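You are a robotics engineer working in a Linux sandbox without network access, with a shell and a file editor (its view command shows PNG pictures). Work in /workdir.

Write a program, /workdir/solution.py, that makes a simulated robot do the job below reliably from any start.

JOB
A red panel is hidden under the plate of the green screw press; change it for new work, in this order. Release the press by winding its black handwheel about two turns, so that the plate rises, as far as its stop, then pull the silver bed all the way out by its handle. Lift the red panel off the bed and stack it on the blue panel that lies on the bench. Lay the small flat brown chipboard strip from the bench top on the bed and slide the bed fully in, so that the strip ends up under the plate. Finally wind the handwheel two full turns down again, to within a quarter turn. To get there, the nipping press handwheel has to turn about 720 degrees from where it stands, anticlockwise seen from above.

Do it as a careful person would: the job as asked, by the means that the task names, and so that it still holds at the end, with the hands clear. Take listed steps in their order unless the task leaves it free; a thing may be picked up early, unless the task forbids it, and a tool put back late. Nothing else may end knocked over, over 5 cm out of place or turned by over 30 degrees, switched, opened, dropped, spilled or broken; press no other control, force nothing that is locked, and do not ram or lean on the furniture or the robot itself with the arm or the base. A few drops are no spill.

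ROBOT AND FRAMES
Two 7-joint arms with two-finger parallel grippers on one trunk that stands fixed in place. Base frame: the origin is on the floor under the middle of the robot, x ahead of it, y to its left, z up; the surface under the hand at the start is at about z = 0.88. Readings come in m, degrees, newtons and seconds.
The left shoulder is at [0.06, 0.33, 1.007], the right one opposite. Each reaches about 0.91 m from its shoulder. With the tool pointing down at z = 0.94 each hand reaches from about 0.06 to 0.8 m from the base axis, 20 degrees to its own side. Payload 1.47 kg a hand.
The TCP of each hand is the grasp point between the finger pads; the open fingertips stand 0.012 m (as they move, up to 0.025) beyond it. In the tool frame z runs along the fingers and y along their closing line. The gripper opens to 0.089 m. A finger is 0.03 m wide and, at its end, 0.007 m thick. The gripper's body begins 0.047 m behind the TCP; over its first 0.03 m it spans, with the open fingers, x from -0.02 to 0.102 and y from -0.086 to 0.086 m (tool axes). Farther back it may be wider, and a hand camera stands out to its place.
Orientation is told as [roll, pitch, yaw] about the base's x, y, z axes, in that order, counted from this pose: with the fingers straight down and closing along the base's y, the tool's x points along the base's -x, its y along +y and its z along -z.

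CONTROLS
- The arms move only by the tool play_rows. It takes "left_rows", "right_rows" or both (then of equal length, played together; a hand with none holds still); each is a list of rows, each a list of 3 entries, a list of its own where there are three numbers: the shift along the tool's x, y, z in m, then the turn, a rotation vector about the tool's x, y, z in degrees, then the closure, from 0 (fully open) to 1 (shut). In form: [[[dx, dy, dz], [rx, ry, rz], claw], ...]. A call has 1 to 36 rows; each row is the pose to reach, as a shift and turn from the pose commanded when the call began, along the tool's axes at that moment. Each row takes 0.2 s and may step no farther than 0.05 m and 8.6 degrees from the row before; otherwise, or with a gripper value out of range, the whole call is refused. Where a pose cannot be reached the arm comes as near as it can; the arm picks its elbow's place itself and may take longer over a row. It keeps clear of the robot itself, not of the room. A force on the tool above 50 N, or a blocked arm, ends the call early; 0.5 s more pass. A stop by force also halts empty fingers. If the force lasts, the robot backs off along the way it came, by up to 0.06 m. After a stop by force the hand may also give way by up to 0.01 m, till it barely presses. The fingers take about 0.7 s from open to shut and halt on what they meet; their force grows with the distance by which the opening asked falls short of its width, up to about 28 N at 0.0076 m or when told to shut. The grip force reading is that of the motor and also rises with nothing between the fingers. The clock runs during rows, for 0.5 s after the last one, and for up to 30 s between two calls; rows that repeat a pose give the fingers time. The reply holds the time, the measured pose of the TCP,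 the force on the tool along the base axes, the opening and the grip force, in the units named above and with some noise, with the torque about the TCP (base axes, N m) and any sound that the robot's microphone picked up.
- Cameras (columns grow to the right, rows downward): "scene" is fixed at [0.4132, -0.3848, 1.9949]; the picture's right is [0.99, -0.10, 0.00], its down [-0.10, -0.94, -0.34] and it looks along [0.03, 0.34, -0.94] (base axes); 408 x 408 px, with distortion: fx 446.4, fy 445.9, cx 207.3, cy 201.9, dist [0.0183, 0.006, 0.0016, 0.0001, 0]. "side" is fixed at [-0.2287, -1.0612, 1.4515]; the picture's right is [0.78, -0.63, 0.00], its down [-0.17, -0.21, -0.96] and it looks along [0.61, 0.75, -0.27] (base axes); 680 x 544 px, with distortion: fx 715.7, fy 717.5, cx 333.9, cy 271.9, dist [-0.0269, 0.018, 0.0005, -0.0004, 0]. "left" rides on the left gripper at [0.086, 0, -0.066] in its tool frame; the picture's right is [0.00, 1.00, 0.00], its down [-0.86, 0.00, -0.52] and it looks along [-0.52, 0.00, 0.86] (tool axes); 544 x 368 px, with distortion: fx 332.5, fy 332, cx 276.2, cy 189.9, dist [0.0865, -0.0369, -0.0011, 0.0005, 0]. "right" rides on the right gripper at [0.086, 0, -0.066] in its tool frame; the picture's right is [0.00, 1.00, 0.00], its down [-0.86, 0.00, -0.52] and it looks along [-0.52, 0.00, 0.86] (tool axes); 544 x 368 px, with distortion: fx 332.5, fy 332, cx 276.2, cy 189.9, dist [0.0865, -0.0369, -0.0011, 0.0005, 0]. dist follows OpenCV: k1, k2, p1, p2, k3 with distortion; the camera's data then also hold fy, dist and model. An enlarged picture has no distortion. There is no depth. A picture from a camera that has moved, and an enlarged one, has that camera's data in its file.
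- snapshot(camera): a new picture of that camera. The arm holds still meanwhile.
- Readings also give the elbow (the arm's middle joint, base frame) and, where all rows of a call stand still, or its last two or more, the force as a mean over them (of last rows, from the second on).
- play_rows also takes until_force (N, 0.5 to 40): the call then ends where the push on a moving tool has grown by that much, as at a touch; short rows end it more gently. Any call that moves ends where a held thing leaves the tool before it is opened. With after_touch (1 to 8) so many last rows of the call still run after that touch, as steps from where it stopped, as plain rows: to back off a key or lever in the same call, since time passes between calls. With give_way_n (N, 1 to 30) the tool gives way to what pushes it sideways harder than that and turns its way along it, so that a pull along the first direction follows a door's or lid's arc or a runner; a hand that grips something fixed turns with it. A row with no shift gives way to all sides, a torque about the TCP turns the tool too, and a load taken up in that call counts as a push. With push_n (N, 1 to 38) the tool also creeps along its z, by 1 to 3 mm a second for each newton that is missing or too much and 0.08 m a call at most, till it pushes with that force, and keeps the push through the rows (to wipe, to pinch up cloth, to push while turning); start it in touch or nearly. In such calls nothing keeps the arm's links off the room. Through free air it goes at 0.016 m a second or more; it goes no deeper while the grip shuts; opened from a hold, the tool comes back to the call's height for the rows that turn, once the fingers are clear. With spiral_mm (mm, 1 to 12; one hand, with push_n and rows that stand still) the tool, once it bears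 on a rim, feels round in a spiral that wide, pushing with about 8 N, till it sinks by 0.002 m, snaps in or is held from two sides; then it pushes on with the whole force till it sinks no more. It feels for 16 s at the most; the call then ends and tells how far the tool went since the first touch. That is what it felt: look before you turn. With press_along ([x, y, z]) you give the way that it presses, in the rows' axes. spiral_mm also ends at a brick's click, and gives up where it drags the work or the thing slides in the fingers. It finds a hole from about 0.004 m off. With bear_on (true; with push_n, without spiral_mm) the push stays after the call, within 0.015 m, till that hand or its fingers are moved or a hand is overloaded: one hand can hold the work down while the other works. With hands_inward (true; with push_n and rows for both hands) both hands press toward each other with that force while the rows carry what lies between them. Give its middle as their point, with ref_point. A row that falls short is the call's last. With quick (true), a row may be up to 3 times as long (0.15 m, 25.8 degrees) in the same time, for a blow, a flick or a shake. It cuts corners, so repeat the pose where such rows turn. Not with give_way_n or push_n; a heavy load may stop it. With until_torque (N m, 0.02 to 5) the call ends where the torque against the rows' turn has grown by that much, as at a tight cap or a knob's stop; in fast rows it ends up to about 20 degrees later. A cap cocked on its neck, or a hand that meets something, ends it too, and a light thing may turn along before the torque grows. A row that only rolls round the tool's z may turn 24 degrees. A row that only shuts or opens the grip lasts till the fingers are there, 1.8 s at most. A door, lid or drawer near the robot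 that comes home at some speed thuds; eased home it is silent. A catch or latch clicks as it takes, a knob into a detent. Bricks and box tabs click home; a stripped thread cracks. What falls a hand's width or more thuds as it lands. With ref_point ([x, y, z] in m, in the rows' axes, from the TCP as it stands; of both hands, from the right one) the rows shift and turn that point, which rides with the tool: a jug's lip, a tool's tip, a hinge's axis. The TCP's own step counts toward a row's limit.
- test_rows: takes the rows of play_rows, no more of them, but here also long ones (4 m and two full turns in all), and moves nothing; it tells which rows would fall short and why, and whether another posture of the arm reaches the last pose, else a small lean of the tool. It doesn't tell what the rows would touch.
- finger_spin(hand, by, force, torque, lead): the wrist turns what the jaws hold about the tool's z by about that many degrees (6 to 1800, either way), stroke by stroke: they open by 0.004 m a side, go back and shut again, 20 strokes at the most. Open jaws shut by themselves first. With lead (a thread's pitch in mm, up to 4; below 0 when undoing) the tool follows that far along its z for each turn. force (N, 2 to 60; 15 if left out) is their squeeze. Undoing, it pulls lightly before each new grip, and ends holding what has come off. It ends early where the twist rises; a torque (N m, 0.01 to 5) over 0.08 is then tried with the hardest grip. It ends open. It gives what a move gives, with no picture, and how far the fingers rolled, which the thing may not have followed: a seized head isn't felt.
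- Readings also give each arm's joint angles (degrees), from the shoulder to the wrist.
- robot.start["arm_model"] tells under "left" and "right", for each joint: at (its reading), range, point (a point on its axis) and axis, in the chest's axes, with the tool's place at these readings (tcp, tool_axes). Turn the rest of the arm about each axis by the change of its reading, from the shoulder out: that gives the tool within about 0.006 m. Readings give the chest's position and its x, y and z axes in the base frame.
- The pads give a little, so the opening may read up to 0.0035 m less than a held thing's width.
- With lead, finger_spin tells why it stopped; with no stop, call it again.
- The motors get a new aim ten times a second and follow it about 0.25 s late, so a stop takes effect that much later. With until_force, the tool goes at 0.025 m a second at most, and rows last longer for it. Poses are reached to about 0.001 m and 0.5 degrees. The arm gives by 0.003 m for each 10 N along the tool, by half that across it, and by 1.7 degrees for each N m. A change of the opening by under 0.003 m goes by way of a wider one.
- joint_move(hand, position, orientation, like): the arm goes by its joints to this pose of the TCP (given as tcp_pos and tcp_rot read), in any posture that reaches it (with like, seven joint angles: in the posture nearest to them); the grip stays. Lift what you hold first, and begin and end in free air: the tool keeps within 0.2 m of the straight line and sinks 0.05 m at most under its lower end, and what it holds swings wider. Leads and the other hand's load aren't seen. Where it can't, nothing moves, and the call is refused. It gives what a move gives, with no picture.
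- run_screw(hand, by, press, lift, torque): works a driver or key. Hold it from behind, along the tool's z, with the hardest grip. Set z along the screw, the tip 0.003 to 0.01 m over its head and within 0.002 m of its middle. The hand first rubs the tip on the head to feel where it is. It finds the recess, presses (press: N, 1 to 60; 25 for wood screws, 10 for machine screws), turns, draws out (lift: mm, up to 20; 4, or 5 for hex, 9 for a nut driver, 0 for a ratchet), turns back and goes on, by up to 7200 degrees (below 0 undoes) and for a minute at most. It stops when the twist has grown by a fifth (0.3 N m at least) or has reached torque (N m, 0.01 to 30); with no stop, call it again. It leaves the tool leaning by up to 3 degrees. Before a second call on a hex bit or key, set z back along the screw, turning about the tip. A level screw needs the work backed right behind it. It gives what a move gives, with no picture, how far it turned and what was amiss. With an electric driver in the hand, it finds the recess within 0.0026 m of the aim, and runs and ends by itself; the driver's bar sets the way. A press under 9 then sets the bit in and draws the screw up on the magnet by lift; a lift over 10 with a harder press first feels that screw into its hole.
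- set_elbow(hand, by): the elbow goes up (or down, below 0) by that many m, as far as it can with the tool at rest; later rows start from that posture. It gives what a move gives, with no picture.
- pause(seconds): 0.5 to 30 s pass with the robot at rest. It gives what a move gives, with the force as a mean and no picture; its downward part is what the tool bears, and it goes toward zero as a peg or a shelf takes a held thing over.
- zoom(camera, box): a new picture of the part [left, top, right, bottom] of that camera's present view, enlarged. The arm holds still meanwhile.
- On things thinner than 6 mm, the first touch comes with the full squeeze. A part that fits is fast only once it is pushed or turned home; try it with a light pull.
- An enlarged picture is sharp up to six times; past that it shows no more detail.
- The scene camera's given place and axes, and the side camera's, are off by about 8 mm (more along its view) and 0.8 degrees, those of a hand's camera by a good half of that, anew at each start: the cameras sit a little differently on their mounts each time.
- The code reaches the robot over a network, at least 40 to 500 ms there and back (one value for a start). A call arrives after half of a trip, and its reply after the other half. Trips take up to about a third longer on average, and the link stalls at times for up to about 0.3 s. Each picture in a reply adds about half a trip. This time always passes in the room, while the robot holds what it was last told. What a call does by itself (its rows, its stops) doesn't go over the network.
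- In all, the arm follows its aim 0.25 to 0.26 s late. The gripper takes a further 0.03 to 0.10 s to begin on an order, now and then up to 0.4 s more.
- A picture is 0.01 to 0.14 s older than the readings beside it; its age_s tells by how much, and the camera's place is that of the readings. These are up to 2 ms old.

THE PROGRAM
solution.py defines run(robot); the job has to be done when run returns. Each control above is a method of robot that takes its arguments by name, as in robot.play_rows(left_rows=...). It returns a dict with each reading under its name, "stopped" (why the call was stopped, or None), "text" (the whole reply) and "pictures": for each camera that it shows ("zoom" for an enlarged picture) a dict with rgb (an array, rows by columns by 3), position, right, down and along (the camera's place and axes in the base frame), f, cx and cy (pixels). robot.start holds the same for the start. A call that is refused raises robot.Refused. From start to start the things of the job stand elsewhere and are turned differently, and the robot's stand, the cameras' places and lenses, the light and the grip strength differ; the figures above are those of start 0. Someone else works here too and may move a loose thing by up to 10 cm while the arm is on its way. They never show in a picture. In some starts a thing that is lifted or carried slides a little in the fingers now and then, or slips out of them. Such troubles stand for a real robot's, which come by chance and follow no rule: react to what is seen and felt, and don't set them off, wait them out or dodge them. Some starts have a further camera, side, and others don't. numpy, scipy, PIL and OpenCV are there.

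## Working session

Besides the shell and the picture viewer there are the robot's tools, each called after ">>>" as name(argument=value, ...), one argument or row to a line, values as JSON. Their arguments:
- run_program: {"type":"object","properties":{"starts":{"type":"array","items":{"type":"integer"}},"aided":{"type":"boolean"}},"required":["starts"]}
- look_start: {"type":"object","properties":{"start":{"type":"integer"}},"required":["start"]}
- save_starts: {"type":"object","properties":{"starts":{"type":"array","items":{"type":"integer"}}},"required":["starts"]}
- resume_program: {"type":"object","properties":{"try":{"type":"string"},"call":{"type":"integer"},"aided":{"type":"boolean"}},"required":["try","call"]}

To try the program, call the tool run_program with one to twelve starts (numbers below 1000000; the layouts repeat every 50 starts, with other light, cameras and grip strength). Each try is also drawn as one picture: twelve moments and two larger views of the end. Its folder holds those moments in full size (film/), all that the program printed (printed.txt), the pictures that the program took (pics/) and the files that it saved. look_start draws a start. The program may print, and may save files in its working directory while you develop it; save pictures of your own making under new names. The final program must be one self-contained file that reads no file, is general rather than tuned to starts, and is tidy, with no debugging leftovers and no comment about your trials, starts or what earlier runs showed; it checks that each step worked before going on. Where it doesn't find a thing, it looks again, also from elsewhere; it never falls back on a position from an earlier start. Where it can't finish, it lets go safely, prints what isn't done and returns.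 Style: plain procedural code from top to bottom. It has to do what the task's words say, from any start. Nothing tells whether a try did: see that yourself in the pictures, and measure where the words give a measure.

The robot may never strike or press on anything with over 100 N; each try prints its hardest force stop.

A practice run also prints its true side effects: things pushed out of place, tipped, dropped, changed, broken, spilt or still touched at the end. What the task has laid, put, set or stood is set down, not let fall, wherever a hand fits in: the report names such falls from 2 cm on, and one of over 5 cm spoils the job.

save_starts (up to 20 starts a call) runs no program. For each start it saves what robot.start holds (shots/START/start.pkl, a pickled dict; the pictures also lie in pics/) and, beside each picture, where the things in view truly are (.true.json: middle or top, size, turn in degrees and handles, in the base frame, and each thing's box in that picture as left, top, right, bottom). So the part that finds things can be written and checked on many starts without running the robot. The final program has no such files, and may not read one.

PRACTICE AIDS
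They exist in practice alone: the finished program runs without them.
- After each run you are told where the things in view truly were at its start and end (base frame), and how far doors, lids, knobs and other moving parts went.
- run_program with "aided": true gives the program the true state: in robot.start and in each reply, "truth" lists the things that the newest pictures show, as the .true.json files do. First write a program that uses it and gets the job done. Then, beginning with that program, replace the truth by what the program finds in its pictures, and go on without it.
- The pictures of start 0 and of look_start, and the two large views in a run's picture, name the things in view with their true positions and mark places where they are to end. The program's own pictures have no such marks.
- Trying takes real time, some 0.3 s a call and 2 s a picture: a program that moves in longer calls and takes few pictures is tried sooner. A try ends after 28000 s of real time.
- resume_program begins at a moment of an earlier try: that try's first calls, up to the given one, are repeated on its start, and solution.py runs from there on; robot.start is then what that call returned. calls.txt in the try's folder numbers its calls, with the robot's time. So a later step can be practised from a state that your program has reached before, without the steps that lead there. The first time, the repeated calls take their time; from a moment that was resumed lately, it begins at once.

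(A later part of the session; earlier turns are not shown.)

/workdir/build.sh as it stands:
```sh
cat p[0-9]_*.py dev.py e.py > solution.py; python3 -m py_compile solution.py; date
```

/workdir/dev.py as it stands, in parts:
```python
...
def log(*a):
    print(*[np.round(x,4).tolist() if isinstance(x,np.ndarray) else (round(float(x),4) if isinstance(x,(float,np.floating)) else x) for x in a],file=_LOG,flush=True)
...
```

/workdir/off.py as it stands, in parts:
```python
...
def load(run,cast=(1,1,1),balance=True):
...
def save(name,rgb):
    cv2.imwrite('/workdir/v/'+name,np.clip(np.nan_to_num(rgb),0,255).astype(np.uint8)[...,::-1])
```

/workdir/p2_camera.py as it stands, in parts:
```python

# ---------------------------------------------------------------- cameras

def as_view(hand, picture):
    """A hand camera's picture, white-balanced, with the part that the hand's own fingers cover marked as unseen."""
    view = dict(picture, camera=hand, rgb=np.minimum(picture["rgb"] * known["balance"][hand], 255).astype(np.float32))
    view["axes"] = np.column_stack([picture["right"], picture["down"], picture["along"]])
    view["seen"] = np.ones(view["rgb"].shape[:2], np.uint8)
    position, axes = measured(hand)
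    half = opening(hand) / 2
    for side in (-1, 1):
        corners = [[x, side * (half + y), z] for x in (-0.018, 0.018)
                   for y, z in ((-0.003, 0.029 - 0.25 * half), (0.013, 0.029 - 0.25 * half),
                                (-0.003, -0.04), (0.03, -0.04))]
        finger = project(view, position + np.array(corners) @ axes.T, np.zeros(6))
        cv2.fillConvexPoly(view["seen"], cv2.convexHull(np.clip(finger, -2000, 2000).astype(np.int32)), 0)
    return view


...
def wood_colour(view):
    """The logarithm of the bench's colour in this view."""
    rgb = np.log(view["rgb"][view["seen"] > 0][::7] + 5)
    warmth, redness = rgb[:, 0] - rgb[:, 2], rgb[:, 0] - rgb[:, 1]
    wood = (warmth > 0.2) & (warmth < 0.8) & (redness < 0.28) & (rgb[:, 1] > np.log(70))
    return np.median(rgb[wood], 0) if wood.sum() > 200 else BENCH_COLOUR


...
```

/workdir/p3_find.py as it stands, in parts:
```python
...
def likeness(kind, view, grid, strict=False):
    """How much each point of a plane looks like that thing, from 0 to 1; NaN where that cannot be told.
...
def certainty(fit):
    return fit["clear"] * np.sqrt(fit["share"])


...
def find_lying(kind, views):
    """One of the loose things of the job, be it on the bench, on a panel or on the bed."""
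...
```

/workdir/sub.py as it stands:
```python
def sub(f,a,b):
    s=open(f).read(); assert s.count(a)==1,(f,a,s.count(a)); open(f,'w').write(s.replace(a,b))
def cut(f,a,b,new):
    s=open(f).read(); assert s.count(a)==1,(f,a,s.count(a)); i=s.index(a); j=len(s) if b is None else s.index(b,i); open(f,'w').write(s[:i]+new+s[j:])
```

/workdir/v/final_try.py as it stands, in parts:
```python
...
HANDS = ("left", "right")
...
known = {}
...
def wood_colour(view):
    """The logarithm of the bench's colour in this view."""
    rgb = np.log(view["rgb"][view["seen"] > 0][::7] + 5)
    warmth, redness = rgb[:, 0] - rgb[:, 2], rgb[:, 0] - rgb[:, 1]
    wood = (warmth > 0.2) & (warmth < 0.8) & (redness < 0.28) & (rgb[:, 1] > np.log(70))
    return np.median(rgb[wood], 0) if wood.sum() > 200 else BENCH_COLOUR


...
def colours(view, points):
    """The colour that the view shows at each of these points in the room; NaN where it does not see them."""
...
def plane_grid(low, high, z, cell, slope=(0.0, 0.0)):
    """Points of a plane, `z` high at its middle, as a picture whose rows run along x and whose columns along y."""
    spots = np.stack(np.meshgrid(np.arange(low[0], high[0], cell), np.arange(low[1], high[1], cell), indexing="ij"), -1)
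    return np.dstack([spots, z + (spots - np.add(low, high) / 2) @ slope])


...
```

```bash
cd /workdir; cat off.py t22.py t27.py t24.py t26.py t16.py; ls runs | tail -30
```

```text
# offline helpers
import pickle,glob,sys,time,json
import numpy as np,cv2
np.set_printoptions(precision=4,suppress=True,linewidth=160)
import os
for f in sorted(glob.glob('/workdir/p[0-9]_*.py')): exec(open(f).read())
BENCH_HEIGHT=0.88
CAM=np.array([0.086,0,-0.066])
def fake_reply(h,p,w):
    c=np.column_stack([p['right'],p['down'],p['along']])
    T=np.array([[0,1,0],[-.856,0,-.517],[-.517,0,.856]]).T
    R=c@T.T; pos=p['position']-R@CAM
    known['reply']={h+'_tcp_pos':pos,h+'_tcp_rot':Rotation.from_matrix(R@TOOL_DOWN).as_euler('xyz',degrees=True),h+'_gripper_width':w}
def load(run,cast=(1,1,1),balance=True):
    d=pickle.load(open(f'/workdir/runs/{run}/log.pkl','rb'))
    known.clear(); known.update(mount={'left':np.zeros(6),'right':np.zeros(6)},balance={'left':np.ones(3),'right':np.ones(3)},pulled=0.0,bench=0.88,arm_model=d['start'].get('arm_model'),chest=np.array([0,0,1.007]))
    V=[]
    for h in HANDS:
        if h in d['start'].get('pictures',{}):
            known['reply']=d['start']; V.append(dict(as_view(h,d['start']['pictures'][h]),n=0,who='start',truth=d['start'].get('truth',[])))
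    for n,who,c,pics,r in d['pics']:
        p=dict(list(pics.values())[0]); p['rgb']=np.minimum(cv2.imdecode(p['rgb'],1)*np.array(cast),255)
        if c in HANDS: fake_reply(c,p,r.get('w',{}).get(c,0.089))
        V.append(dict(as_view(c,p),n=n,who=who,truth=r.get('truth',[])))
        if balance and len(V)<=4: balance_white(V[-1])
    return d,V
def true_things(s):
    T={}
    for f in glob.glob(f'/workdir/shots/{s}/pics/*.true.json'):
        for t in json.load(open(f))['things']:
            if 'handwheel' in t['name']: T['press']=np.array(t['pivot'])
            if 'offcut' in t['name']: T['strip']=(np.array(t['centre']),t['yaw']+90)
            if 'panel' in t['name'] and abs(t['centre'][2]-.885)<.002 and t['centre'][0]<.6: T['blue']=(np.array(t['centre']),t['yaw'])
    return T
def save(name,rgb):
    cv2.imwrite('/workdir/v/'+name,np.clip(np.nan_to_num(rgb),0,255).astype(np.uint8)[...,::-1])
from off import *
d,V=load('027_start116'); b=known['balance']; known.update(d['known']); known['balance']=b; known['pulled']=.15
print(b,d['known']['balance'])
L=[v for v in V if 'lay_strip>seek' in v['who']][2:10]
ims=[]
for v in L:
    g=plane_grid((0.53,-0.055),(0.66,0.095),0.926,0.001)
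    a=colours(v,g); l=likeness('strip',v,g)
    r,gg,bb=np.moveaxis(np.log(a+5)-wood_colour(v),-1,0); gr=bb-(r+gg)/2
    ims.append(np.vstack([a[::-1,::-1],np.dstack([l[::-1,::-1]*255]*3)]))
    print(v['n'],v['camera'],np.exp(wood_colour(v)).round(),'strip',np.nanmedian(a[57:73,50:100].reshape(-1,3),0).round(),np.nanmedian(gr[57:73,50:100]).round(3),'bed',np.nanmedian(a[35:45,50:100].reshape(-1,3),0).round(),np.nanmedian(gr[35:45,50:100]).round(3),np.nanmedian(a[85:95,50:100].reshape(-1,3),0).round(),np.nanmedian(gr[85:95,50:100]).round(3))
save('s77.png',np.hstack(ims))
from off import *
rows=[]
for f in sorted(glob.glob('/workdir/runs/0[12][0-9]_*/log.pkl')):
    run=f.split('/')[-2]
    if run<'017' or run[:3] in('022','023','026'): continue
    d=pickle.load(open(f,'rb'))
    for h in HANDS:
        S=[]
        for n,who,c,pics,r in d['pics']:
            if c==h and 'seek' in who:
                rgb=cv2.imdecode(list(pics.values())[0]['rgb'],1)[::3,::3].reshape(-1,3).astype(float); L=np.log(rgb+5)
                w=(L[:,0]-L[:,2]>.2)&(L[:,0]-L[:,2]<.8)&(L[:,0]-L[:,1]<.28)&(rgb[:,1]>70)
                S.append((np.mean(rgb[w,0]>=251),np.mean(rgb[w,1]>=251),*np.median(rgb[w],0)))
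        if S: S=np.array(S); rows.append((S[:,0].max(),run,h,S[S[:,0].argmax()].round(2).tolist(),np.median(S[:,0]).round(2)))
rows.sort(reverse=True)
print(len(rows))
for r in rows[:12]: print(r[1:])
print(np.percentile([r[3][3] for r in rows],[0,10,50,90,100]))
# strip on the stain: t24.py [pic]
from off import *
from multiprocessing import Pool
def cases(run):
    d,V=load(run); b=known['balance']; known.update(d['known']); known['balance']=b; known['pulled']=0
    P=[v for v in V if 'pictures' in v['who'] or 'hover' in v['who']]
    out=[]
    for i in range(0,len(P),4):
        g=P[i:i+4]; t=[t for v in g for t in v['truth'] if 'offcut' in t['name']][0]
        out.append((g[:3],g[3] if len(g)>3 else None,np.array(t['centre']),t['yaw']+90))
    return out
def show(f,c,yaw):
    return '       -        ' if not f else f"c{f['clear']:.2f} s{f['share']:.1f} {np.linalg.norm((f['middle']-c)[:2])*1000:3.0f}/{wrap(f['yaw']-yaw,180):3.0f}"
def one(run):
    L=[]; ims=[]
    for vs,h,c,yaw in cases(run):
        r=[find_flat('strip',vs[:n],known['bench']) for n in(1,2,3)]
        t=dict(middle=np.r_[c[:2]+[.002,-.002],known['bench']+.004],size=STRIP,slope=(0,0))
        L.append(f"{run[-3:]} {np.round(press_axes(c)[:2],3)} {wrap(yaw,180):4.0f} "+' | '.join(show(f,c,yaw) for f in r)+' || '+(show(find_again('strip',[h],t),c,yaw) if h else ''))
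        g=plane_grid(c[:2]-.06,c[:2]+.06,known['bench']+.004,0.001)
        if h: ims.append(np.vstack([colours(v,g)[::-1,::-1] for v in(vs[0],h)]))
    return L,np.hstack(ims)
if __name__=='__main__':
    with Pool(2) as P: R=P.map(one,['026_start74','026_start54','026_start103'])
    for L,_ in R: print('\n'.join(L))

# false strips: all fits in seek views
from off import *
import off
from multiprocessing import Pool
G=vars(off); _best=best_fit; ALL=[]
def spy(fits): ALL.extend(f for f in fits if f); return _best(fits)
G['best_fit']=spy
def one(run):
    d,V=load(run); b=known['balance']; known.update(d['known']); known['balance']=b
    sets=[]
    for i,v in enumerate(V[:-1]):
        if 'seek' in v['who'] and v['camera']=='left':
            if v['position'][2]>1.25 and abs(v['position'][1]-.21)<.03: sets.append([])
            if sets: sets[-1]+=V[i:i+2]
    use=[sets[-1]]+[max(sets,key=len)]
    out=[]
    for vs in use:
        T=[t for v in vs for t in v['truth']]
        b=[t['now'] for t in T if t['name']=='nipping press bed']; known['pulled']=b[0] if b else 0
        S=[np.array(t['centre']) for t in T if 'offcut' in t['name']]
        for v in vs:
            for c in S[:1]:
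                if c[2]<.9 or known['pulled']>.1:
                    u=project(v,c+np.array([[.04,.04,0],[.04,-.04,0],[-.04,-.04,0],[-.04,.04,0]])); cv2.fillConvexPoly(v['seen'],cv2.convexHull(np.clip(u,-2000,2000).astype(np.int32)),0)
        ALL.clear(); find_lying('strip',vs)
        F={tuple(np.round(press_axes(f['middle']),2)):f for f in sorted(ALL,key=certainty)}
        out.append(f"n{len(vs)} p{known['pulled']:.2f} "+' '.join(f"{f['clear']:.2f}/{certainty(f):.2f}@{k[0]:.2f},{k[1]:.2f},{k[2]:.2f}" for k,f in F.items() if f['clear']>.33))
    return run[-8:]+' '+' | '.join(out)
runs=sorted(os.path.basename(os.path.dirname(f)) for f in glob.glob('/workdir/runs/02[145]_*/log.pkl'))
with Pool(2) as P:
    for s in P.imap(one,runs):
        if '@' in s: print(s,flush=True)
from off import *
from multiprocessing import Pool
import re
src=open('p3_find.py').read(); s=src[src.index('def find_peg'):src.index('def likeness')].replace('def find_peg','def peg2').replace('return angles[scores.argmax()] if scores.max() > 0.4 else None','b=angles[scores.argmax()]; return b,scores.max(),scores[np.abs(wrap(angles-b))>25].max()'); exec(s)
def one(arg):
    run,cast=arg
    d,V=load(run,cast)
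    known.update({k:d['known'][k] for k in('mount','bench','press')})
    P=[]
    for v in V:
        if 'read_wheel' in v['who']:
            b,s1,s2=peg2(v); t=[t['now'] for t in v['truth'] if 'handwheel' in t['name']]
            if t: P.append((wrap(b-(719.6-t[0])),s1,s2))
    P=np.array(P); out=f'{run} peg err {P[:,0].min():.0f}..{P[:,0].max():.0f} s {P[:,1].min():.2f}/{P[:,2].max():.2f} |'
    S=[i for i,v in enumerate(V[:-1]) if 'seek' in v['who'] and v['camera']=='left' and v['position'][2]>1.25 and abs(v['position'][1]-.21)<.03]
    for i in (S[:1]+S[-2:] if len(S)>2 else S):
        vs=V[i:i+2]; T=vs[0]['truth']+vs[1]['truth']
        b=[t['now'] for t in T if t['name']=='nipping press bed']; known['pulled']=b[0] if b else 0
        for k in('blue','red','strip'): known.pop(k,None)
        for k in('blue','red','strip'):
            f=find_lying(k,vs)
            if f:
                known[k]=f
                c=[np.linalg.norm(np.array(t['centre'])+[0,0,f['size'][2]/2]-f['middle']) for t in T if ('offcut' if k=='strip' else 'lid panel') in t['name']]
                out+=f" {k[0]}{certainty(f):.2f}/{min(c,default=1)*1000:.0f}"
        out+=' |'
    return out
runs=sorted(os.path.basename(r) for r in glob.glob('runs/'+sys.argv[1]))
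cast=eval(sys.argv[2])
with Pool(2) as P:
    for s in P.imap(one,[(r,cast) for r in runs]): print(s,flush=True)
024_start65
024_start67
024_start69
024_start70
024_start71
024_start72
024_start73
025_start100
025_start101
025_start103
025_start105
025_start108
025_start109
025_start110
025_start74
025_start76
025_start77
025_start78
025_start79
026_start103
026_start54
026_start74
027_start102
027_start112
027_start113
027_start116
027_start118
027_start119
027_start122
027_start160
```

```bash
cd /workdir; python3 t22.py; cat dev.py | head -80; cat e_full.py
```

```text
{'left': array([1.    , 1.0747, 1.1814]), 'right': array([1.0418, 1.    , 1.0741])} {'left': array([1.    , 1.0747, 1.1814]), 'right': array([1.0418, 1.    , 1.0741])}
175 left [186. 161. 123.] strip [146. 133. 118.] 0.182 bed [255. 255. 255.] 0.34 [174. 178. 180.] 0.361
176 right [260. 236. 187.] strip [218. 181. 160.] 0.076 bed [255. 232. 232.] 0.241 [241. 220. 220.] 0.239
179 left [203. 178. 137.] strip [nan nan nan] nan bed [nan nan nan] nan [nan nan nan] nan
180 right [260. 231. 182.] strip [nan nan nan] nan bed [nan nan nan] nan [nan nan nan] nan
183 left [234. 205. 161.] strip [nan nan nan] nan bed [nan nan nan] nan [nan nan nan] nan
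184 right [260. 226. 177.] strip [nan nan nan] nan bed [nan nan nan] nan [nan nan nan] nan
187 left [183. 160. 122.] strip [160. 146. 130.] 0.183 bed [255. 255. 255.] 0.338 [nan nan nan] nan
188 right [260. 228. 179.] strip [214. 178. 158.] 0.103 bed [235. 213. 214.] 0.263 [nan nan nan] nan

# ---- dev hooks
import pickle as _pk, time as _tm
_LOG=open('log.txt','w'); _PICS=[]
def log(*a):
    print(*[np.round(x,4).tolist() if isinstance(x,np.ndarray) else (round(float(x),4) if isinstance(x,(float,np.floating)) else x) for x in a],file=_LOG,flush=True)
class Spy:
    def __init__(s,r): s._r=r; s.Refused=r.Refused; s.start=r.start; s.n=0; s.truth={}; s.seen=[]
    def __getattr__(s,name):
        def f(**kw):
            import traceback
            who='>'.join(x.name for x in traceback.extract_stack()[-5:-1] if x.name not in('play','travel','<module>','run','_run_code','_run_module_as_main','g','run_path','_run_module_code'))
            s.n+=1
            try: r=getattr(s._r,name)(**kw)
            except s.Refused as e: log(s.n,who,name,'REFUSED',e); raise
            o={k:v for k,v in kw.items() if not k.endswith('_rows') and k not in('position','orientation','like')}
            hs=[h for h in HANDS if h+'_rows' in kw or kw.get('hand')==h]
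            log(s.n,f"t={r.get('time')}",who,'' if name=='play_rows' else name,o or '',*[f"| {h[0]} n={len(kw.get(h+'_rows',[]))} p={r[h+'_tcp_pos']} F={r.get(h+'_mean force',r[h+'_wrist_force'])} w={r[h+'_gripper_width']} g={r[h+'_grasp_force']} q={[int(x) for x in r[h+'_joint angles']]}".replace(', ',',') for h in hs if h+'_tcp_pos' in r])
            for l in r['text'].split('\n'):
                if not l.startswith(('left_','right_','time','chest','stops so far','picture')) and 'joints allow' not in l and name not in('snapshot','zoom'): log('    >',l[:220])
            if name in('snapshot','zoom'):
                _PICS.append((s.n,who,kw["camera"],r["pictures"],{"truth":r.get("truth",[]),"w":{h:opening(h) for h in HANDS}}))
                for t in r.get("truth",[]):
                    key=("strip" if "offcut" in t["name"] else "panel%.2f"%t["centre"][2]) if ("offcut" in t["name"] or "panel" in t["name"]) and "centre" in t and t["centre"][0]<.67 else None
                    if key and (t["centre"],t.get("yaw")) not in s.seen: s.seen.append((t["centre"],t.get("yaw"))); log("    TRUE",t["name"][:16],t["centre"],t.get("yaw"),t.get("tilt",""))
                    if "handwheel" in t["name"] and "wheel" in who: log("    true wheel",t["now"],"known before",known.get("wound"))
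            for t in r.get('truth',[]): s.truth.setdefault(t['name'],[]).append(t)
            s.last=r
            return r
        return f
def dump(robot):
    ps=[(n,w,c,{k:{**p,'rgb':cv2.imencode('.png',np.ascontiguousarray(p['rgb']))[1]} for k,p in pics.items()},r) for n,w,c,pics,r in _PICS]
    _pk.dump({'start':robot.start,'pics':ps,'known':{k:v for k,v in known.items() if k not in('robot','reply','bare_room','views')}},open('log.pkl','wb'))

def resume(robot,run):
    old=_pk.load(open(f'/workdir/runs/{run}/log.pkl','rb'))['known']
    robot.start=robot.pause(seconds=0.5); robot.start['arm_model']=old['arm_model']
    wake(robot); known.update({k:v for k,v in old.items() if k not in('aim','width')})
def brief(x):
    if isinstance(x,dict): return '{'+' '.join(f'{k}={brief(v)}' for k,v in x.items() if k not in('size','stages'))+'}'
    if isinstance(x,(list,tuple)): return '('+','.join(brief(v) for v in x)+')'
    if isinstance(x,np.ndarray): return str(np.round(x,4).tolist()).replace(' ','') if x.size<5 else 'arr'
    if isinstance(x,(float,np.floating)): return f'{x:.3f}'
    return str(x)
def spy_on(*names):
    def wrapit(n,f):
        def g(*a,**k):
            t=_tm.process_time(); r=f(*a,**k); log('  ##',n,f'{_tm.process_time()-t:.1f}s ->',brief(r)); return r
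        return g
    for n in names: globals()[n]=wrapit(n,globals()[n])
_run=run
def run(robot):
    robot=Spy(robot)
    spy_on('next_move','seek','find_again','stray_blue','squeezing','touch_down','find_bed','calibrate','find_press')
    try: _run(robot)
    finally: dump(robot)
numpy/lib/_nanfunctions_impl.py:1216: RuntimeWarning: All-NaN slice encountered
  return fnb._ureduce(a, func=_nanmedian, keepdims=keepdims,
/workdir/t22.py:11: RuntimeWarning: All-NaN slice encountered
  print(v['n'],v['camera'],np.exp(wood_colour(v)).round(),'strip',np.nanmedian(a[57:73,50:100].reshape(-1,3),0).round(),np.nanmedian(gr[57:73,50:100]).round(3),'bed',np.nanmedian(a[35:45,50:100].reshape(-1,3),0).round(),np.nanmedian(gr[35:45,50:100]).round(3),np.nanmedian(a[85:95,50:100].reshape(-1,3),0).round(),np.nanmedian(gr[85:95,50:100]).round(3))
```

View /workdir/v/s77.png

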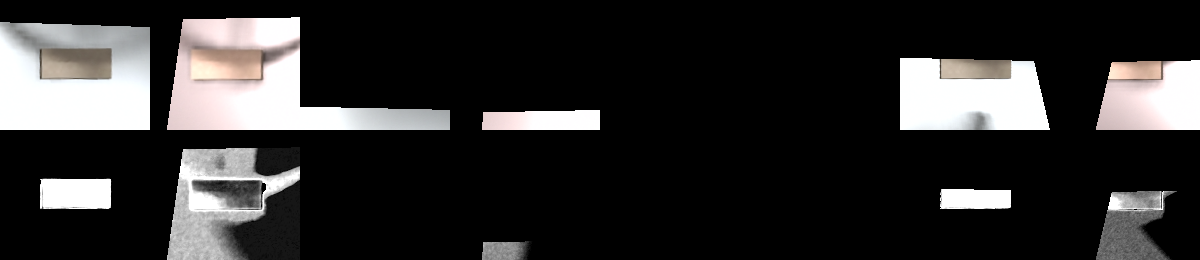

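```bash
cd /workdir; cp p2_camera.py v/p2_before.py; (time python3 t16.py '027_*' '(1.4,1.25,1.2)') 2>&1 | grep -v Warn
```

```text
027_start102 peg err -9..2 s 0.76/0.47 | b0.98/1 s0.86/1 | r1.00/2 | r1.00/2 |
027_start112 peg err -10..2 s 0.75/0.58 | s0.84/1 | | |
027_start113 peg err -7..2 s 0.74/0.65 | b0.98/1 s0.46/326 | r0.82/3 | r0.81/3 |
027_start116 peg err -7..4 s 0.73/0.69 | b0.88/1 s0.96/1 | r0.68/3 | r0.72/2 |
027_start118 peg err -2..3 s 0.69/0.67 | b0.94/1 s0.60/2 | r0.54/5 | r0.54/5 |
027_start119 peg err -10..10 s 0.74/0.65 | b0.83/1 s0.95/1 | r0.83/6 | r0.84/6 |
027_start122 peg err -1..2 s 0.73/0.67 | b0.70/2 s0.60/2 | r0.89/3 | r0.83/3 |
027_start160 peg err -5..10 s 0.77/0.71 | b0.99/1 s0.82/2 | r1.00/3 | r1.00/3 |

real	1m49.728s
user	3m26.298s
sys	0m3.959s
```

```bash
cd /workdir; python3 - <<'E'
from sub import *
sub('p2_camera.py','''def as_view(hand, picture):
    """A hand camera's picture, white-balanced, with the part that the hand's own fingers cover marked as unseen."""
    view = dict(picture, camera=hand, rgb=np.minimum(picture["rgb"] * known["balance"][hand], 255).astype(np.float32))
''','''def as_view(hand, picture):
    """A hand camera's picture, white-balanced, with the part that the hand's own fingers cover marked as unseen.

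    Red is the first colour to burn out on bright wood; there it is estimated from the other two.
    """
    red, green, blue = np.moveaxis(np.clip(picture["rgb"] * known["balance"][hand], 1, 255), -1, 0)
    red = np.where(red > BURNT_OUT, np.maximum(red, green * (green / blue) ** 0.57), red)
    view = dict(picture, camera=hand, rgb=np.dstack([red, green, blue]).astype(np.float32))
''')
sub('p2_camera.py','''# ---------------------------------------------------------------- cameras
''','''# ---------------------------------------------------------------- cameras

BURNT_OUT = 250

''')
sub('p2_camera.py','''    wood = (warmth > 0.2) & (warmth < 0.8) & (redness < 0.28) & (rgb[:, 1] > np.log(70))
''','''    wood = (warmth > 0.2) & (warmth < 0.8) & (redness < 0.28) & (rgb[:, 1] > np.log(70)) & (rgb[:, 0] < np.log(BURNT_OUT))
''')
E
python3 t22.py 2>/dev/null; (time python3 t16.py '027_*' '(1.4,1.25,1.2)') 2>&1 | grep -v Warn
```

```text
{'left': array([1.    , 1.078 , 1.1836]), 'right': array([1.    , 1.0711, 1.1852])} {'left': array([1.    , 1.0747, 1.1814]), 'right': array([1.0418, 1.    , 1.0741])}
175 left [186. 161. 123.] strip [146. 134. 118.] 0.182 bed [255. 255. 255.] 0.339 [174. 178. 180.] 0.361
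176 right [208. 179. 139.] strip [209. 194. 177.] 0.202 bed [245. 248. 255.] 0.359 [232. 235. 243.] 0.364
179 left [203. 179. 138.] strip [nan nan nan] nan bed [nan nan nan] nan [nan nan nan] nan
180 right [211. 184. 144.] strip [nan nan nan] nan bed [nan nan nan] nan [nan nan nan] nan
183 left [227. 199. 155.] strip [nan nan nan] nan bed [nan nan nan] nan [nan nan nan] nan
184 right [230. 201. 160.] strip [nan nan nan] nan bed [nan nan nan] nan [nan nan nan] nan
187 left [183. 160. 122.] strip [160. 147. 130.] 0.183 bed [255. 255. 255.] 0.338 [nan nan nan] nan
188 right [192. 165. 127.] strip [206. 190. 174.] 0.213 bed [226. 228. 236.] 0.373 [nan nan nan] nan
027_start102 peg err -9..4 s 0.72/0.48 | b1.00/1 s0.87/1 | r1.00/3 | r1.00/2 |
027_start112 peg err -10..3 s 0.71/0.59 | | | |
027_start113 peg err -9..2 s 0.72/0.61 | b1.00/1 | r0.66/3 | r0.66/3 |
027_start116 peg err -7..4 s 0.73/0.71 | b0.47/1 | r0.69/4 | r0.76/4 |
027_start118 peg err -2..3 s 0.65/0.67 | b0.94/1 | r0.54/5 | r0.54/5 |
027_start119 peg err -10..2 s 0.74/0.65 | b0.83/1 s0.85/1 | r0.82/6 | r0.83/6 |
027_start122 peg err -11..3 s 0.76/0.68 | b0.99/2 s0.84/2 | r0.69/2 | r0.49/2 |
027_start160 peg err -6..10 s 0.76/0.72 | b1.00/1 s0.99/2 | r1.00/3 s0.42/582 | r1.00/3 |

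real	1m39.591s
user	3m13.906s
sys	0m1.861s
```

```bash
cd /workdir; python3 t27.py 2>/dev/null
```

```text
160
('027_start116', 'right', [0.85, 0.35, 255.0, 242.0, 176.0], np.float64(0.77))
('024_start65', 'right', [0.7, 0.07, 254.0, 227.0, 177.0], np.float64(0.27))
('025_start100', 'right', [0.68, 0.08, 254.0, 227.0, 176.0], np.float64(0.21))
('027_start113', 'right', [0.68, 0.06, 254.0, 228.0, 183.0], np.float64(0.25))
('025_start110', 'left', [0.64, 0.07, 254.0, 224.0, 176.0], np.float64(0.02))
('024_start69', 'right', [0.63, 0.0, 254.0, 211.0, 159.0], np.float64(0.29))
('025_start110', 'right', [0.62, 0.11, 253.0, 233.0, 182.0], np.float64(0.01))
('019_start23', 'left', [0.55, 0.08, 253.0, 226.0, 178.0], np.float64(0.07))
('018_start9', 'left', [0.54, 0.09, 252.0, 222.0, 172.0], np.float64(0.01))
('019_start13', 'left', [0.52, 0.05, 251.0, 214.0, 159.0], np.float64(0.05))
('024_start67', 'right', [0.49, 0.06, 250.0, 223.0, 176.0], np.float64(0.03))
('018_start9', 'right', [0.43, 0.0, 247.0, 213.0, 164.0], np.float64(0.0))
[129.  150.9 180.  206.1 242. ]
```

```bash
cd /workdir; sed -i "s/p\['rgb'\]=np.minimum(cv2.imdecode(p\['rgb'\],1)\*np.array(cast),255)/p['rgb']=np.minimum(cv2.imdecode(p['rgb'],1)*np.array(cast.get(c,1) if isinstance(cast,dict) else cast),255)/" off.py
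cat > t28.py <<'E'
# realistic overexposure on both cameras: t28.py glob level [old]
from off import *
import off
from multiprocessing import Pool
if len(sys.argv)>3:
    exec(open('v/p2_before.py').read(),vars(off)); 
    for k in('wood_colour','as_view','balance_white'): globals()[k]=vars(off)[k]
def one(run):
    d=pickle.load(open(f'runs/{run}/log.pkl','rb')); cast={}
    for h in HANDS:
        S=[]
        for n,who,c,pics,r in d['pics']:
            if c==h and 'seek' in who:
                rgb=cv2.imdecode(list(pics.values())[0]['rgb'],1)[::3,::3].reshape(-1,3).astype(float); L=np.log(rgb+5)
                w=(L[:,0]-L[:,2]>.2)&(L[:,0]-L[:,2]<.8)&(L[:,0]-L[:,1]<.28)&(rgb[:,1]>70)
                S.append(np.median(rgb[w],0))
        S=np.array(S); m=S[S[:,1].argmax()]; mm=np.median(S/S[:,1:2],0)
        cast[h]=float(sys.argv[2])/m[1]*np.array([1.22,1,.73])/mm
    d,V=load(run,cast)
    known.update({k:d['known'][k] for k in('mount','bench','press')})
    out=run+' |'
    S=[i for i,v in enumerate(V[:-1]) if 'seek' in v['who'] and v['camera']=='left' and v['position'][2]>1.25 and abs(v['position'][1]-.21)<.03]
    lay=[i for i in S if 'lay_strip' in V[i]['who']]
    for i in (S[0],lay[0],lay[-1]):
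        vs=V[i:i+2]; T=vs[0]['truth']+vs[1]['truth']
        b=[t['now'] for t in T if t['name']=='nipping press bed']; known['pulled']=b[0] if b else 0
        for k in('blue','red','strip'): known.pop(k,None)
        for k in('blue','red','strip'):
            f=find_lying(k,vs)
            if f:
                known[k]=f
                c=[np.linalg.norm(np.array(t['centre'])+[0,0,f['size'][2]/2]-f['middle']) for t in T if ('offcut' if k=='strip' else 'lid panel') in t['name']]
                out+=f" {k[0]}{certainty(f):.2f}/{min(c,default=1)*1000:.0f}"
        out+=' |'
    return out
runs=sorted(os.path.basename(r) for r in glob.glob('runs/'+sys.argv[1]))
with Pool(2) as P:
    for s in P.imap(one,runs): print(s,flush=True)
E
python3 t28.py '025_*' 240 old 2>/dev/null; echo; python3 t28.py '025_*' 240 2>/dev/null
```

```text
025_start100 | b0.93/0 s0.96/0 | r0.97/3 s0.99/0 | r0.96/3 s0.98/1 |
025_start101 | b1.00/1 s0.92/1 | r1.00/4 s0.81/1 | r1.00/4 s0.57/1 |
025_start103 | b1.00/1 s0.90/1 | r0.87/2 s0.89/2 | r0.91/2 s1.00/2 |
025_start105 | b0.94/1 | r0.49/5 | r0.51/5 s0.44/2 |
025_start108 | b0.95/1 s0.72/1 | r0.82/6 s1.00/2 | r0.82/6 |
025_start109 | b0.70/1 s0.93/1 | r0.47/4 s1.00/1 | r0.47/4 s0.69/3 |
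025_start110 | b0.99/1 | r1.00/5 s0.76/1 | r1.00/6 s0.97/1 |
025_start74 | b0.99/1 s0.47/1 | r1.00/1 s0.74/1 | r1.00/1 s0.61/1 |
025_start76 | b0.85/1 s0.85/1 | s0.95/1 | s0.51/1 |
025_start77 | b0.97/1 | r0.67/1 | r0.68/1 s0.93/2 |
025_start78 | b0.99/1 s0.60/1 | r0.72/5 s0.68/1 | r0.82/5 s0.73/2 |
025_start79 | b1.00/1 s0.58/2 | r1.00/2 s0.82/2 | r0.96/2 s0.72/2 |

025_start100 | b0.90/0 s0.78/1 | r0.96/3 s1.00/0 | r0.95/3 s0.99/1 |
025_start101 | b1.00/1 s0.80/1 | r1.00/4 s0.83/1 | r1.00/4 s0.70/2 |
025_start103 | b1.00/1 s0.91/1 | r0.87/2 s0.90/1 | r0.91/2 s1.00/2 |
025_start105 | b0.95/1 | r0.49/5 | r0.50/5 s0.86/2 |
025_start108 | b0.96/1 s0.70/1 | r0.82/7 s1.00/2 | r0.82/7 s0.84/2 |
025_start109 | b0.65/1 s0.77/1 | r0.45/4 s0.99/1 | s0.99/2 |
025_start110 | b1.00/1 s1.00/1 | r1.00/6 s0.84/1 | r1.00/6 s0.96/1 |
025_start74 | b1.00/1 s0.98/1 | r1.00/1 s1.00/1 | r1.00/1 s0.98/1 |
025_start76 | b0.88/1 s0.93/1 | s0.95/1 | s0.99/0 |
025_start77 | b0.96/1 | r0.60/1 | r0.67/1 s0.86/2 |
025_start78 | b0.98/1 s0.47/1 | r0.80/5 s0.68/1 | r0.73/5 s0.99/2 |
025_start79 | b1.00/1 s0.59/2 | r1.00/2 s0.82/2 | r0.96/2 s0.77/2 |
```

```bash
cd /workdir; python3 t16.py '025_*' '(1,1,1)' 2>/dev/null; cat > t29.py <<'E'
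from off import *
ims=[]
for run in ('025_start105','025_start109','025_start76','025_start77','027_start118'):
    d,V=load(run); known.update({k:d['known'][k] for k in('mount','bench','press')})
    S=[i for i,v in enumerate(V[:-1]) if 'lay_strip>seek' in v['who'] and v['camera']=='left']
    c=d['known']['red']['middle']; g=plane_grid(c[:2]-.12,c[:2]+.12,c[2],0.001); known['pulled']=.15
    ims.append(np.vstack([np.hstack([colours(v,g)[::-1,::-1],np.dstack([likeness('red',v,g)[::-1,::-1]*255]*3)]) for v in V[S[0]:S[0]+2]]))
    for v in V[S[0]:S[0]+2]: print(run,colours(v,c[None]).round(),np.exp(wood_colour(v)).round())
save('s78.png',cv2.resize(np.nan_to_num(np.hstack(ims)),None,fx=.7,fy=.7))
E
python3 t29.py
```

```text
025_start100 peg err -4..8 s 0.72/0.51 | b0.89/0 s0.95/0 | r0.96/3 | r0.96/3 |
025_start101 peg err -7..4 s 0.74/0.60 | b1.00/1 s0.96/1 | r1.00/4 | r1.00/4 |
025_start103 peg err -0..3 s 0.70/0.66 | b1.00/1 s0.90/1 | r0.83/2 | r0.83/2 |
025_start105 peg err -10..3 s 0.71/0.68 | b0.95/1 | r0.56/5 | r0.57/3 |
025_start108 peg err -6..9 s 0.70/0.62 | b0.96/1 s0.79/1 | r0.82/7 | r0.83/7 |
025_start109 peg err -4..2 s 0.68/0.65 | b0.72/1 s0.99/1 | | r0.45/4 |
025_start110 peg err -4..10 s 0.72/0.70 | b1.00/1 s0.97/1 | r1.00/5 s0.50/586 | r1.00/5 s0.49/586 |
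025_start74 peg err -10..11 s 0.73/0.54 | b1.00/1 s0.97/1 | r1.00/1 | r1.00/1 |
025_start76 peg err -9..10 s 0.69/0.56 | b0.87/1 s0.91/1 | r0.54/5 | r0.54/5 |
025_start77 peg err -5..11 s 0.71/0.49 | b0.96/1 | r0.62/1 | r0.62/1 |
025_start78 peg err -10..10 s 0.74/0.51 | b0.99/1 s0.68/1 | r0.76/5 | r0.74/5 |
025_start79 peg err -11..1 s 0.72/0.35 | b1.00/1 s0.78/2 | r1.00/1 | r0.95/2 |
025_start105 [[nan nan nan]] [182. 158. 121.]
025_start105 [[203.  65.  72.]] [211. 183. 145.]
025_start109 [[175.  46.  51.]] [169. 146. 112.]
025_start109 [[195.  49.  57.]] [212. 186. 146.]
025_start76 [[204. 209. 213.]] [155. 135. 105.]
025_start76 [[144. 146. 147.]] [208. 181. 143.]
025_start77 [[nan nan nan]] [164. 142. 110.]
025_start77 [[256. 255. 253.]] [191. 167. 132.]
027_start118 [[106.  46.  51.]] [155. 134. 106.]
027_start118 [[120.  38.  43.]] [190. 167. 131.]
```

View /workdir/v/s78.png

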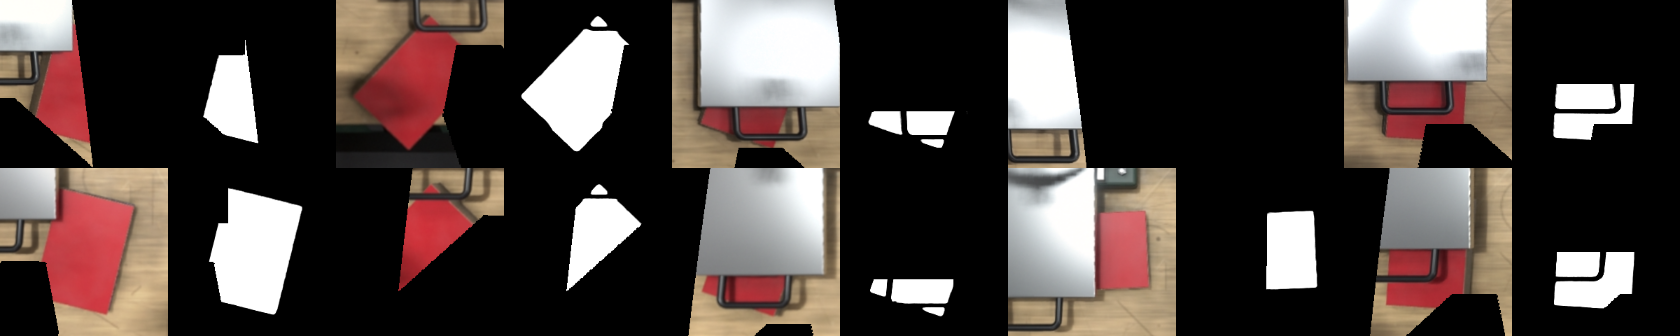

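```bash
cd /workdir; python3 t26.py 2>/dev/null; python3 t24.py 2>/dev/null
```

```text
_start60 n2 p-0.00 0.51/0.43@-0.13,0.57,0.00 | n2 p0.00 
start110 n2 p-0.00 0.57/0.49@-0.14,0.57,0.00 | n2 p0.00 0.47/0.44@-0.14,0.57,0.00
t74 [-0.404  0.247]   48 c0.99 s1.0   1/  0 | c1.00 s1.0   1/  0 | c1.00 s1.0   1/  0 || c0.99 s0.9   0/  1
t74 [-0.356  0.322]  -90 c0.90 s1.0   1/  0 | c0.82 s1.0   1/  0 | c0.87 s1.0   1/  0 || c0.81 s1.0   1/  0
t74 [-0.357  0.324]   45 c0.83 s1.0   1/  1 | c0.79 s1.0   1/  0 | c0.80 s1.0   1/  0 || c0.59 s0.9   1/ -0
t74 [-0.358  0.322]    0 c0.77 s1.0   1/  0 | c0.72 s1.0   1/  1 | c0.76 s1.0   1/  0 || c0.74 s0.9   1/ -1
t74 [-0.343  0.324]  -90 c0.78 s1.0   1/  1 | c0.74 s1.0   1/  0 | c0.74 s1.0   1/  0 || c0.78 s1.0   1/  0
t74 [-0.37   0.332]   80 c0.78 s1.0   1/ -0 | c0.74 s1.0   1/ -0 | c0.75 s1.0   1/ -0 || c0.70 s1.0   1/ -0
t74 [-0.356  0.347]   89 c0.89 s1.0   0/  0 | c0.80 s1.0   0/ -0 | c0.81 s1.0   0/ -0 || c0.77 s1.0   0/  0
t74 [-0.334  0.307]  -30 c0.72 s1.0   1/ -0 | c0.75 s0.9   1/ -0 | c0.72 s1.0   1/ -0 || c0.80 s1.0   1/ -1
t74 [-0.358  0.296]    0 c0.68 s1.0   2/ -0 | c0.70 s1.0   1/ -0 | c0.76 s1.0   1/ -0 || c0.73 s0.9   1/ -0
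t74 [-0.328  0.321]  -90 c0.85 s1.0   1/  0 | c0.79 s1.0   1/  0 | c0.79 s1.0   1/  0 || c0.83 s1.0   1/  0
t74 [-0.357  0.203]   30 c1.00 s1.0   1/ -0 | c1.00 s1.0   1/ -0 | c1.00 s1.0   1/ -0 || 
t54 [-0.429  0.172]  -83 c0.89 s1.0   1/ -0 | c0.94 s1.0   1/ -0 | c0.95 s1.0   1/ -0 || c1.00 s1.0   1/ -0
t54 [-0.356  0.323]  -90 c0.78 s1.0   0/ -0 | c0.71 s1.0   1/  0 | c0.74 s1.0   1/ -0 || c0.83 s1.0   0/  0
t54 [-0.356  0.323]   45 c0.71 s0.8   1/  0 | c0.72 s1.0   1/  1 | c0.73 s1.0   1/  1 || c0.58 s0.9   0/  0
t54 [-0.357  0.322]    0 c0.66 s0.7   2/ -0 | c0.69 s1.0   2/  0 | c0.69 s1.0   1/  1 || c0.66 s1.0   1/ -0
t54 [-0.344  0.321]  -90 c0.68 s1.0   1/  0 | c0.62 s1.0   1/  0 | c0.63 s1.0   1/  0 || c0.74 s1.0   1/  0
t54 [-0.37   0.331]   80 c0.70 s0.7   1/  0 | c0.58 s0.9   1/  0 | c0.68 s1.0   0/ -0 || c0.68 s1.0   1/  0
t54 [-0.357  0.346]  -90 c0.70 s1.0   1/  0 | c0.64 s1.0   1/ -1 | c0.72 s1.0   1/  0 || c0.68 s1.0   1/ -0
t54 [-0.329  0.307]  -30 c0.68 s1.0   2/  0 | c0.83 s0.8   2/ -1 | c0.61 s1.0   2/ -0 || c0.65 s1.0   1/  0
t54 [-0.357  0.296]    0 c0.74 s0.9   2/ -0 | c0.69 s1.0   2/  0 | c0.69 s1.0   2/  1 || c0.68 s0.9   1/ -0
t54 [-0.327  0.321]  -90 c0.66 s1.0   1/  0 | c0.67 s1.0   2/ -0 | c0.66 s1.0   1/  0 || c0.76 s1.0   1/  0
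t54 [-0.358  0.201]   30 c0.99 s1.0   1/ -0 | c0.99 s1.0   1/ -0 | c0.99 s1.0   1/  0 || 
103 [-0.461  0.201]    4 c1.00 s0.8   1/ -1 | c1.00 s0.8   1/ -1 | c0.99 s0.8   2/ -1 || c1.00 s0.8   1/ -1
103 [-0.358  0.319]  -90 c0.97 s1.0   1/  0 | c0.91 s1.0   1/  0 | c0.94 s1.0   1/  0 || c0.89 s1.0   0/  0
103 [-0.354  0.324]   45 c0.82 s1.0   1/  1 | c0.81 s1.0   1/  1 | c0.82 s1.0   1/  1 || c0.69 s1.0   1/ -0
103 [-0.357  0.323]    0 c0.85 s1.0   1/  0 | c0.82 s1.0   2/ -0 | c0.81 s1.0   1/ -0 || c0.83 s1.0   2/ -0
103 [-0.35   0.326]  -30 c0.91 s1.0   1/ -0 | c0.82 s1.0   2/ -0 | c0.84 s1.0   1/ -0 || c0.86 s1.0   1/ -0
103 [-0.37   0.333]   82 c0.80 s0.9   3/  0 | c0.79 s1.0   3/ -0 | c0.79 s1.0   3/ -0 || c0.79 s1.0   1/ -0
103 [-0.357  0.347]  -90 c0.89 s0.9   2/  0 | c0.86 s1.0   2/  0 | c0.85 s1.0   2/  0 || c0.82 s1.0   1/  0
103 [-0.332  0.307]  -31 c0.73 s1.0   1/  0 | c0.72 s1.0   1/  0 | c0.75 s1.0   1/  0 || c0.69 s1.0   1/  1
103 [-0.356  0.298]   -4 c0.86 s1.0   2/ -0 | c0.84 s1.0   2/ -0 | c0.86 s1.0   1/ -0 || c0.78 s1.0   1/ -0
103 [-0.326  0.322]  -90 c0.92 s1.0   1/  1 | c0.88 s1.0   1/  0 | c0.90 s1.0   1/  0 || c0.87 s1.0   1/  0
103 [-0.357  0.198]   30 c0.99 s1.0   1/  0 | c1.00 s1.0   1/  0 | c0.99 s1.0   1/  0 || 
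```

```bash
cd /workdir; python3 - <<'E'
from sub import *
sub('p2_camera.py','''    wood = (warmth > 0.2) & (warmth < 0.8) & (redness < 0.28) & (rgb[:, 1] > np.log(70)) & (rgb[:, 0] < np.log(BURNT_OUT))
''','''    well_lit = (rgb[:, 1] > np.log(70)) & (rgb[:, 0] < np.log(BURNT_OUT))
    wood = well_lit & (warmth > 0.2) & (warmth < 0.8) & (redness < 0.28)
''')
E
awk 'length>120{print FILENAME": "FNR}' p[0-9]_*.py; sh build.sh; cp solution.py v/good_028.py
```

```text
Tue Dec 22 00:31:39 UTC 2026
```

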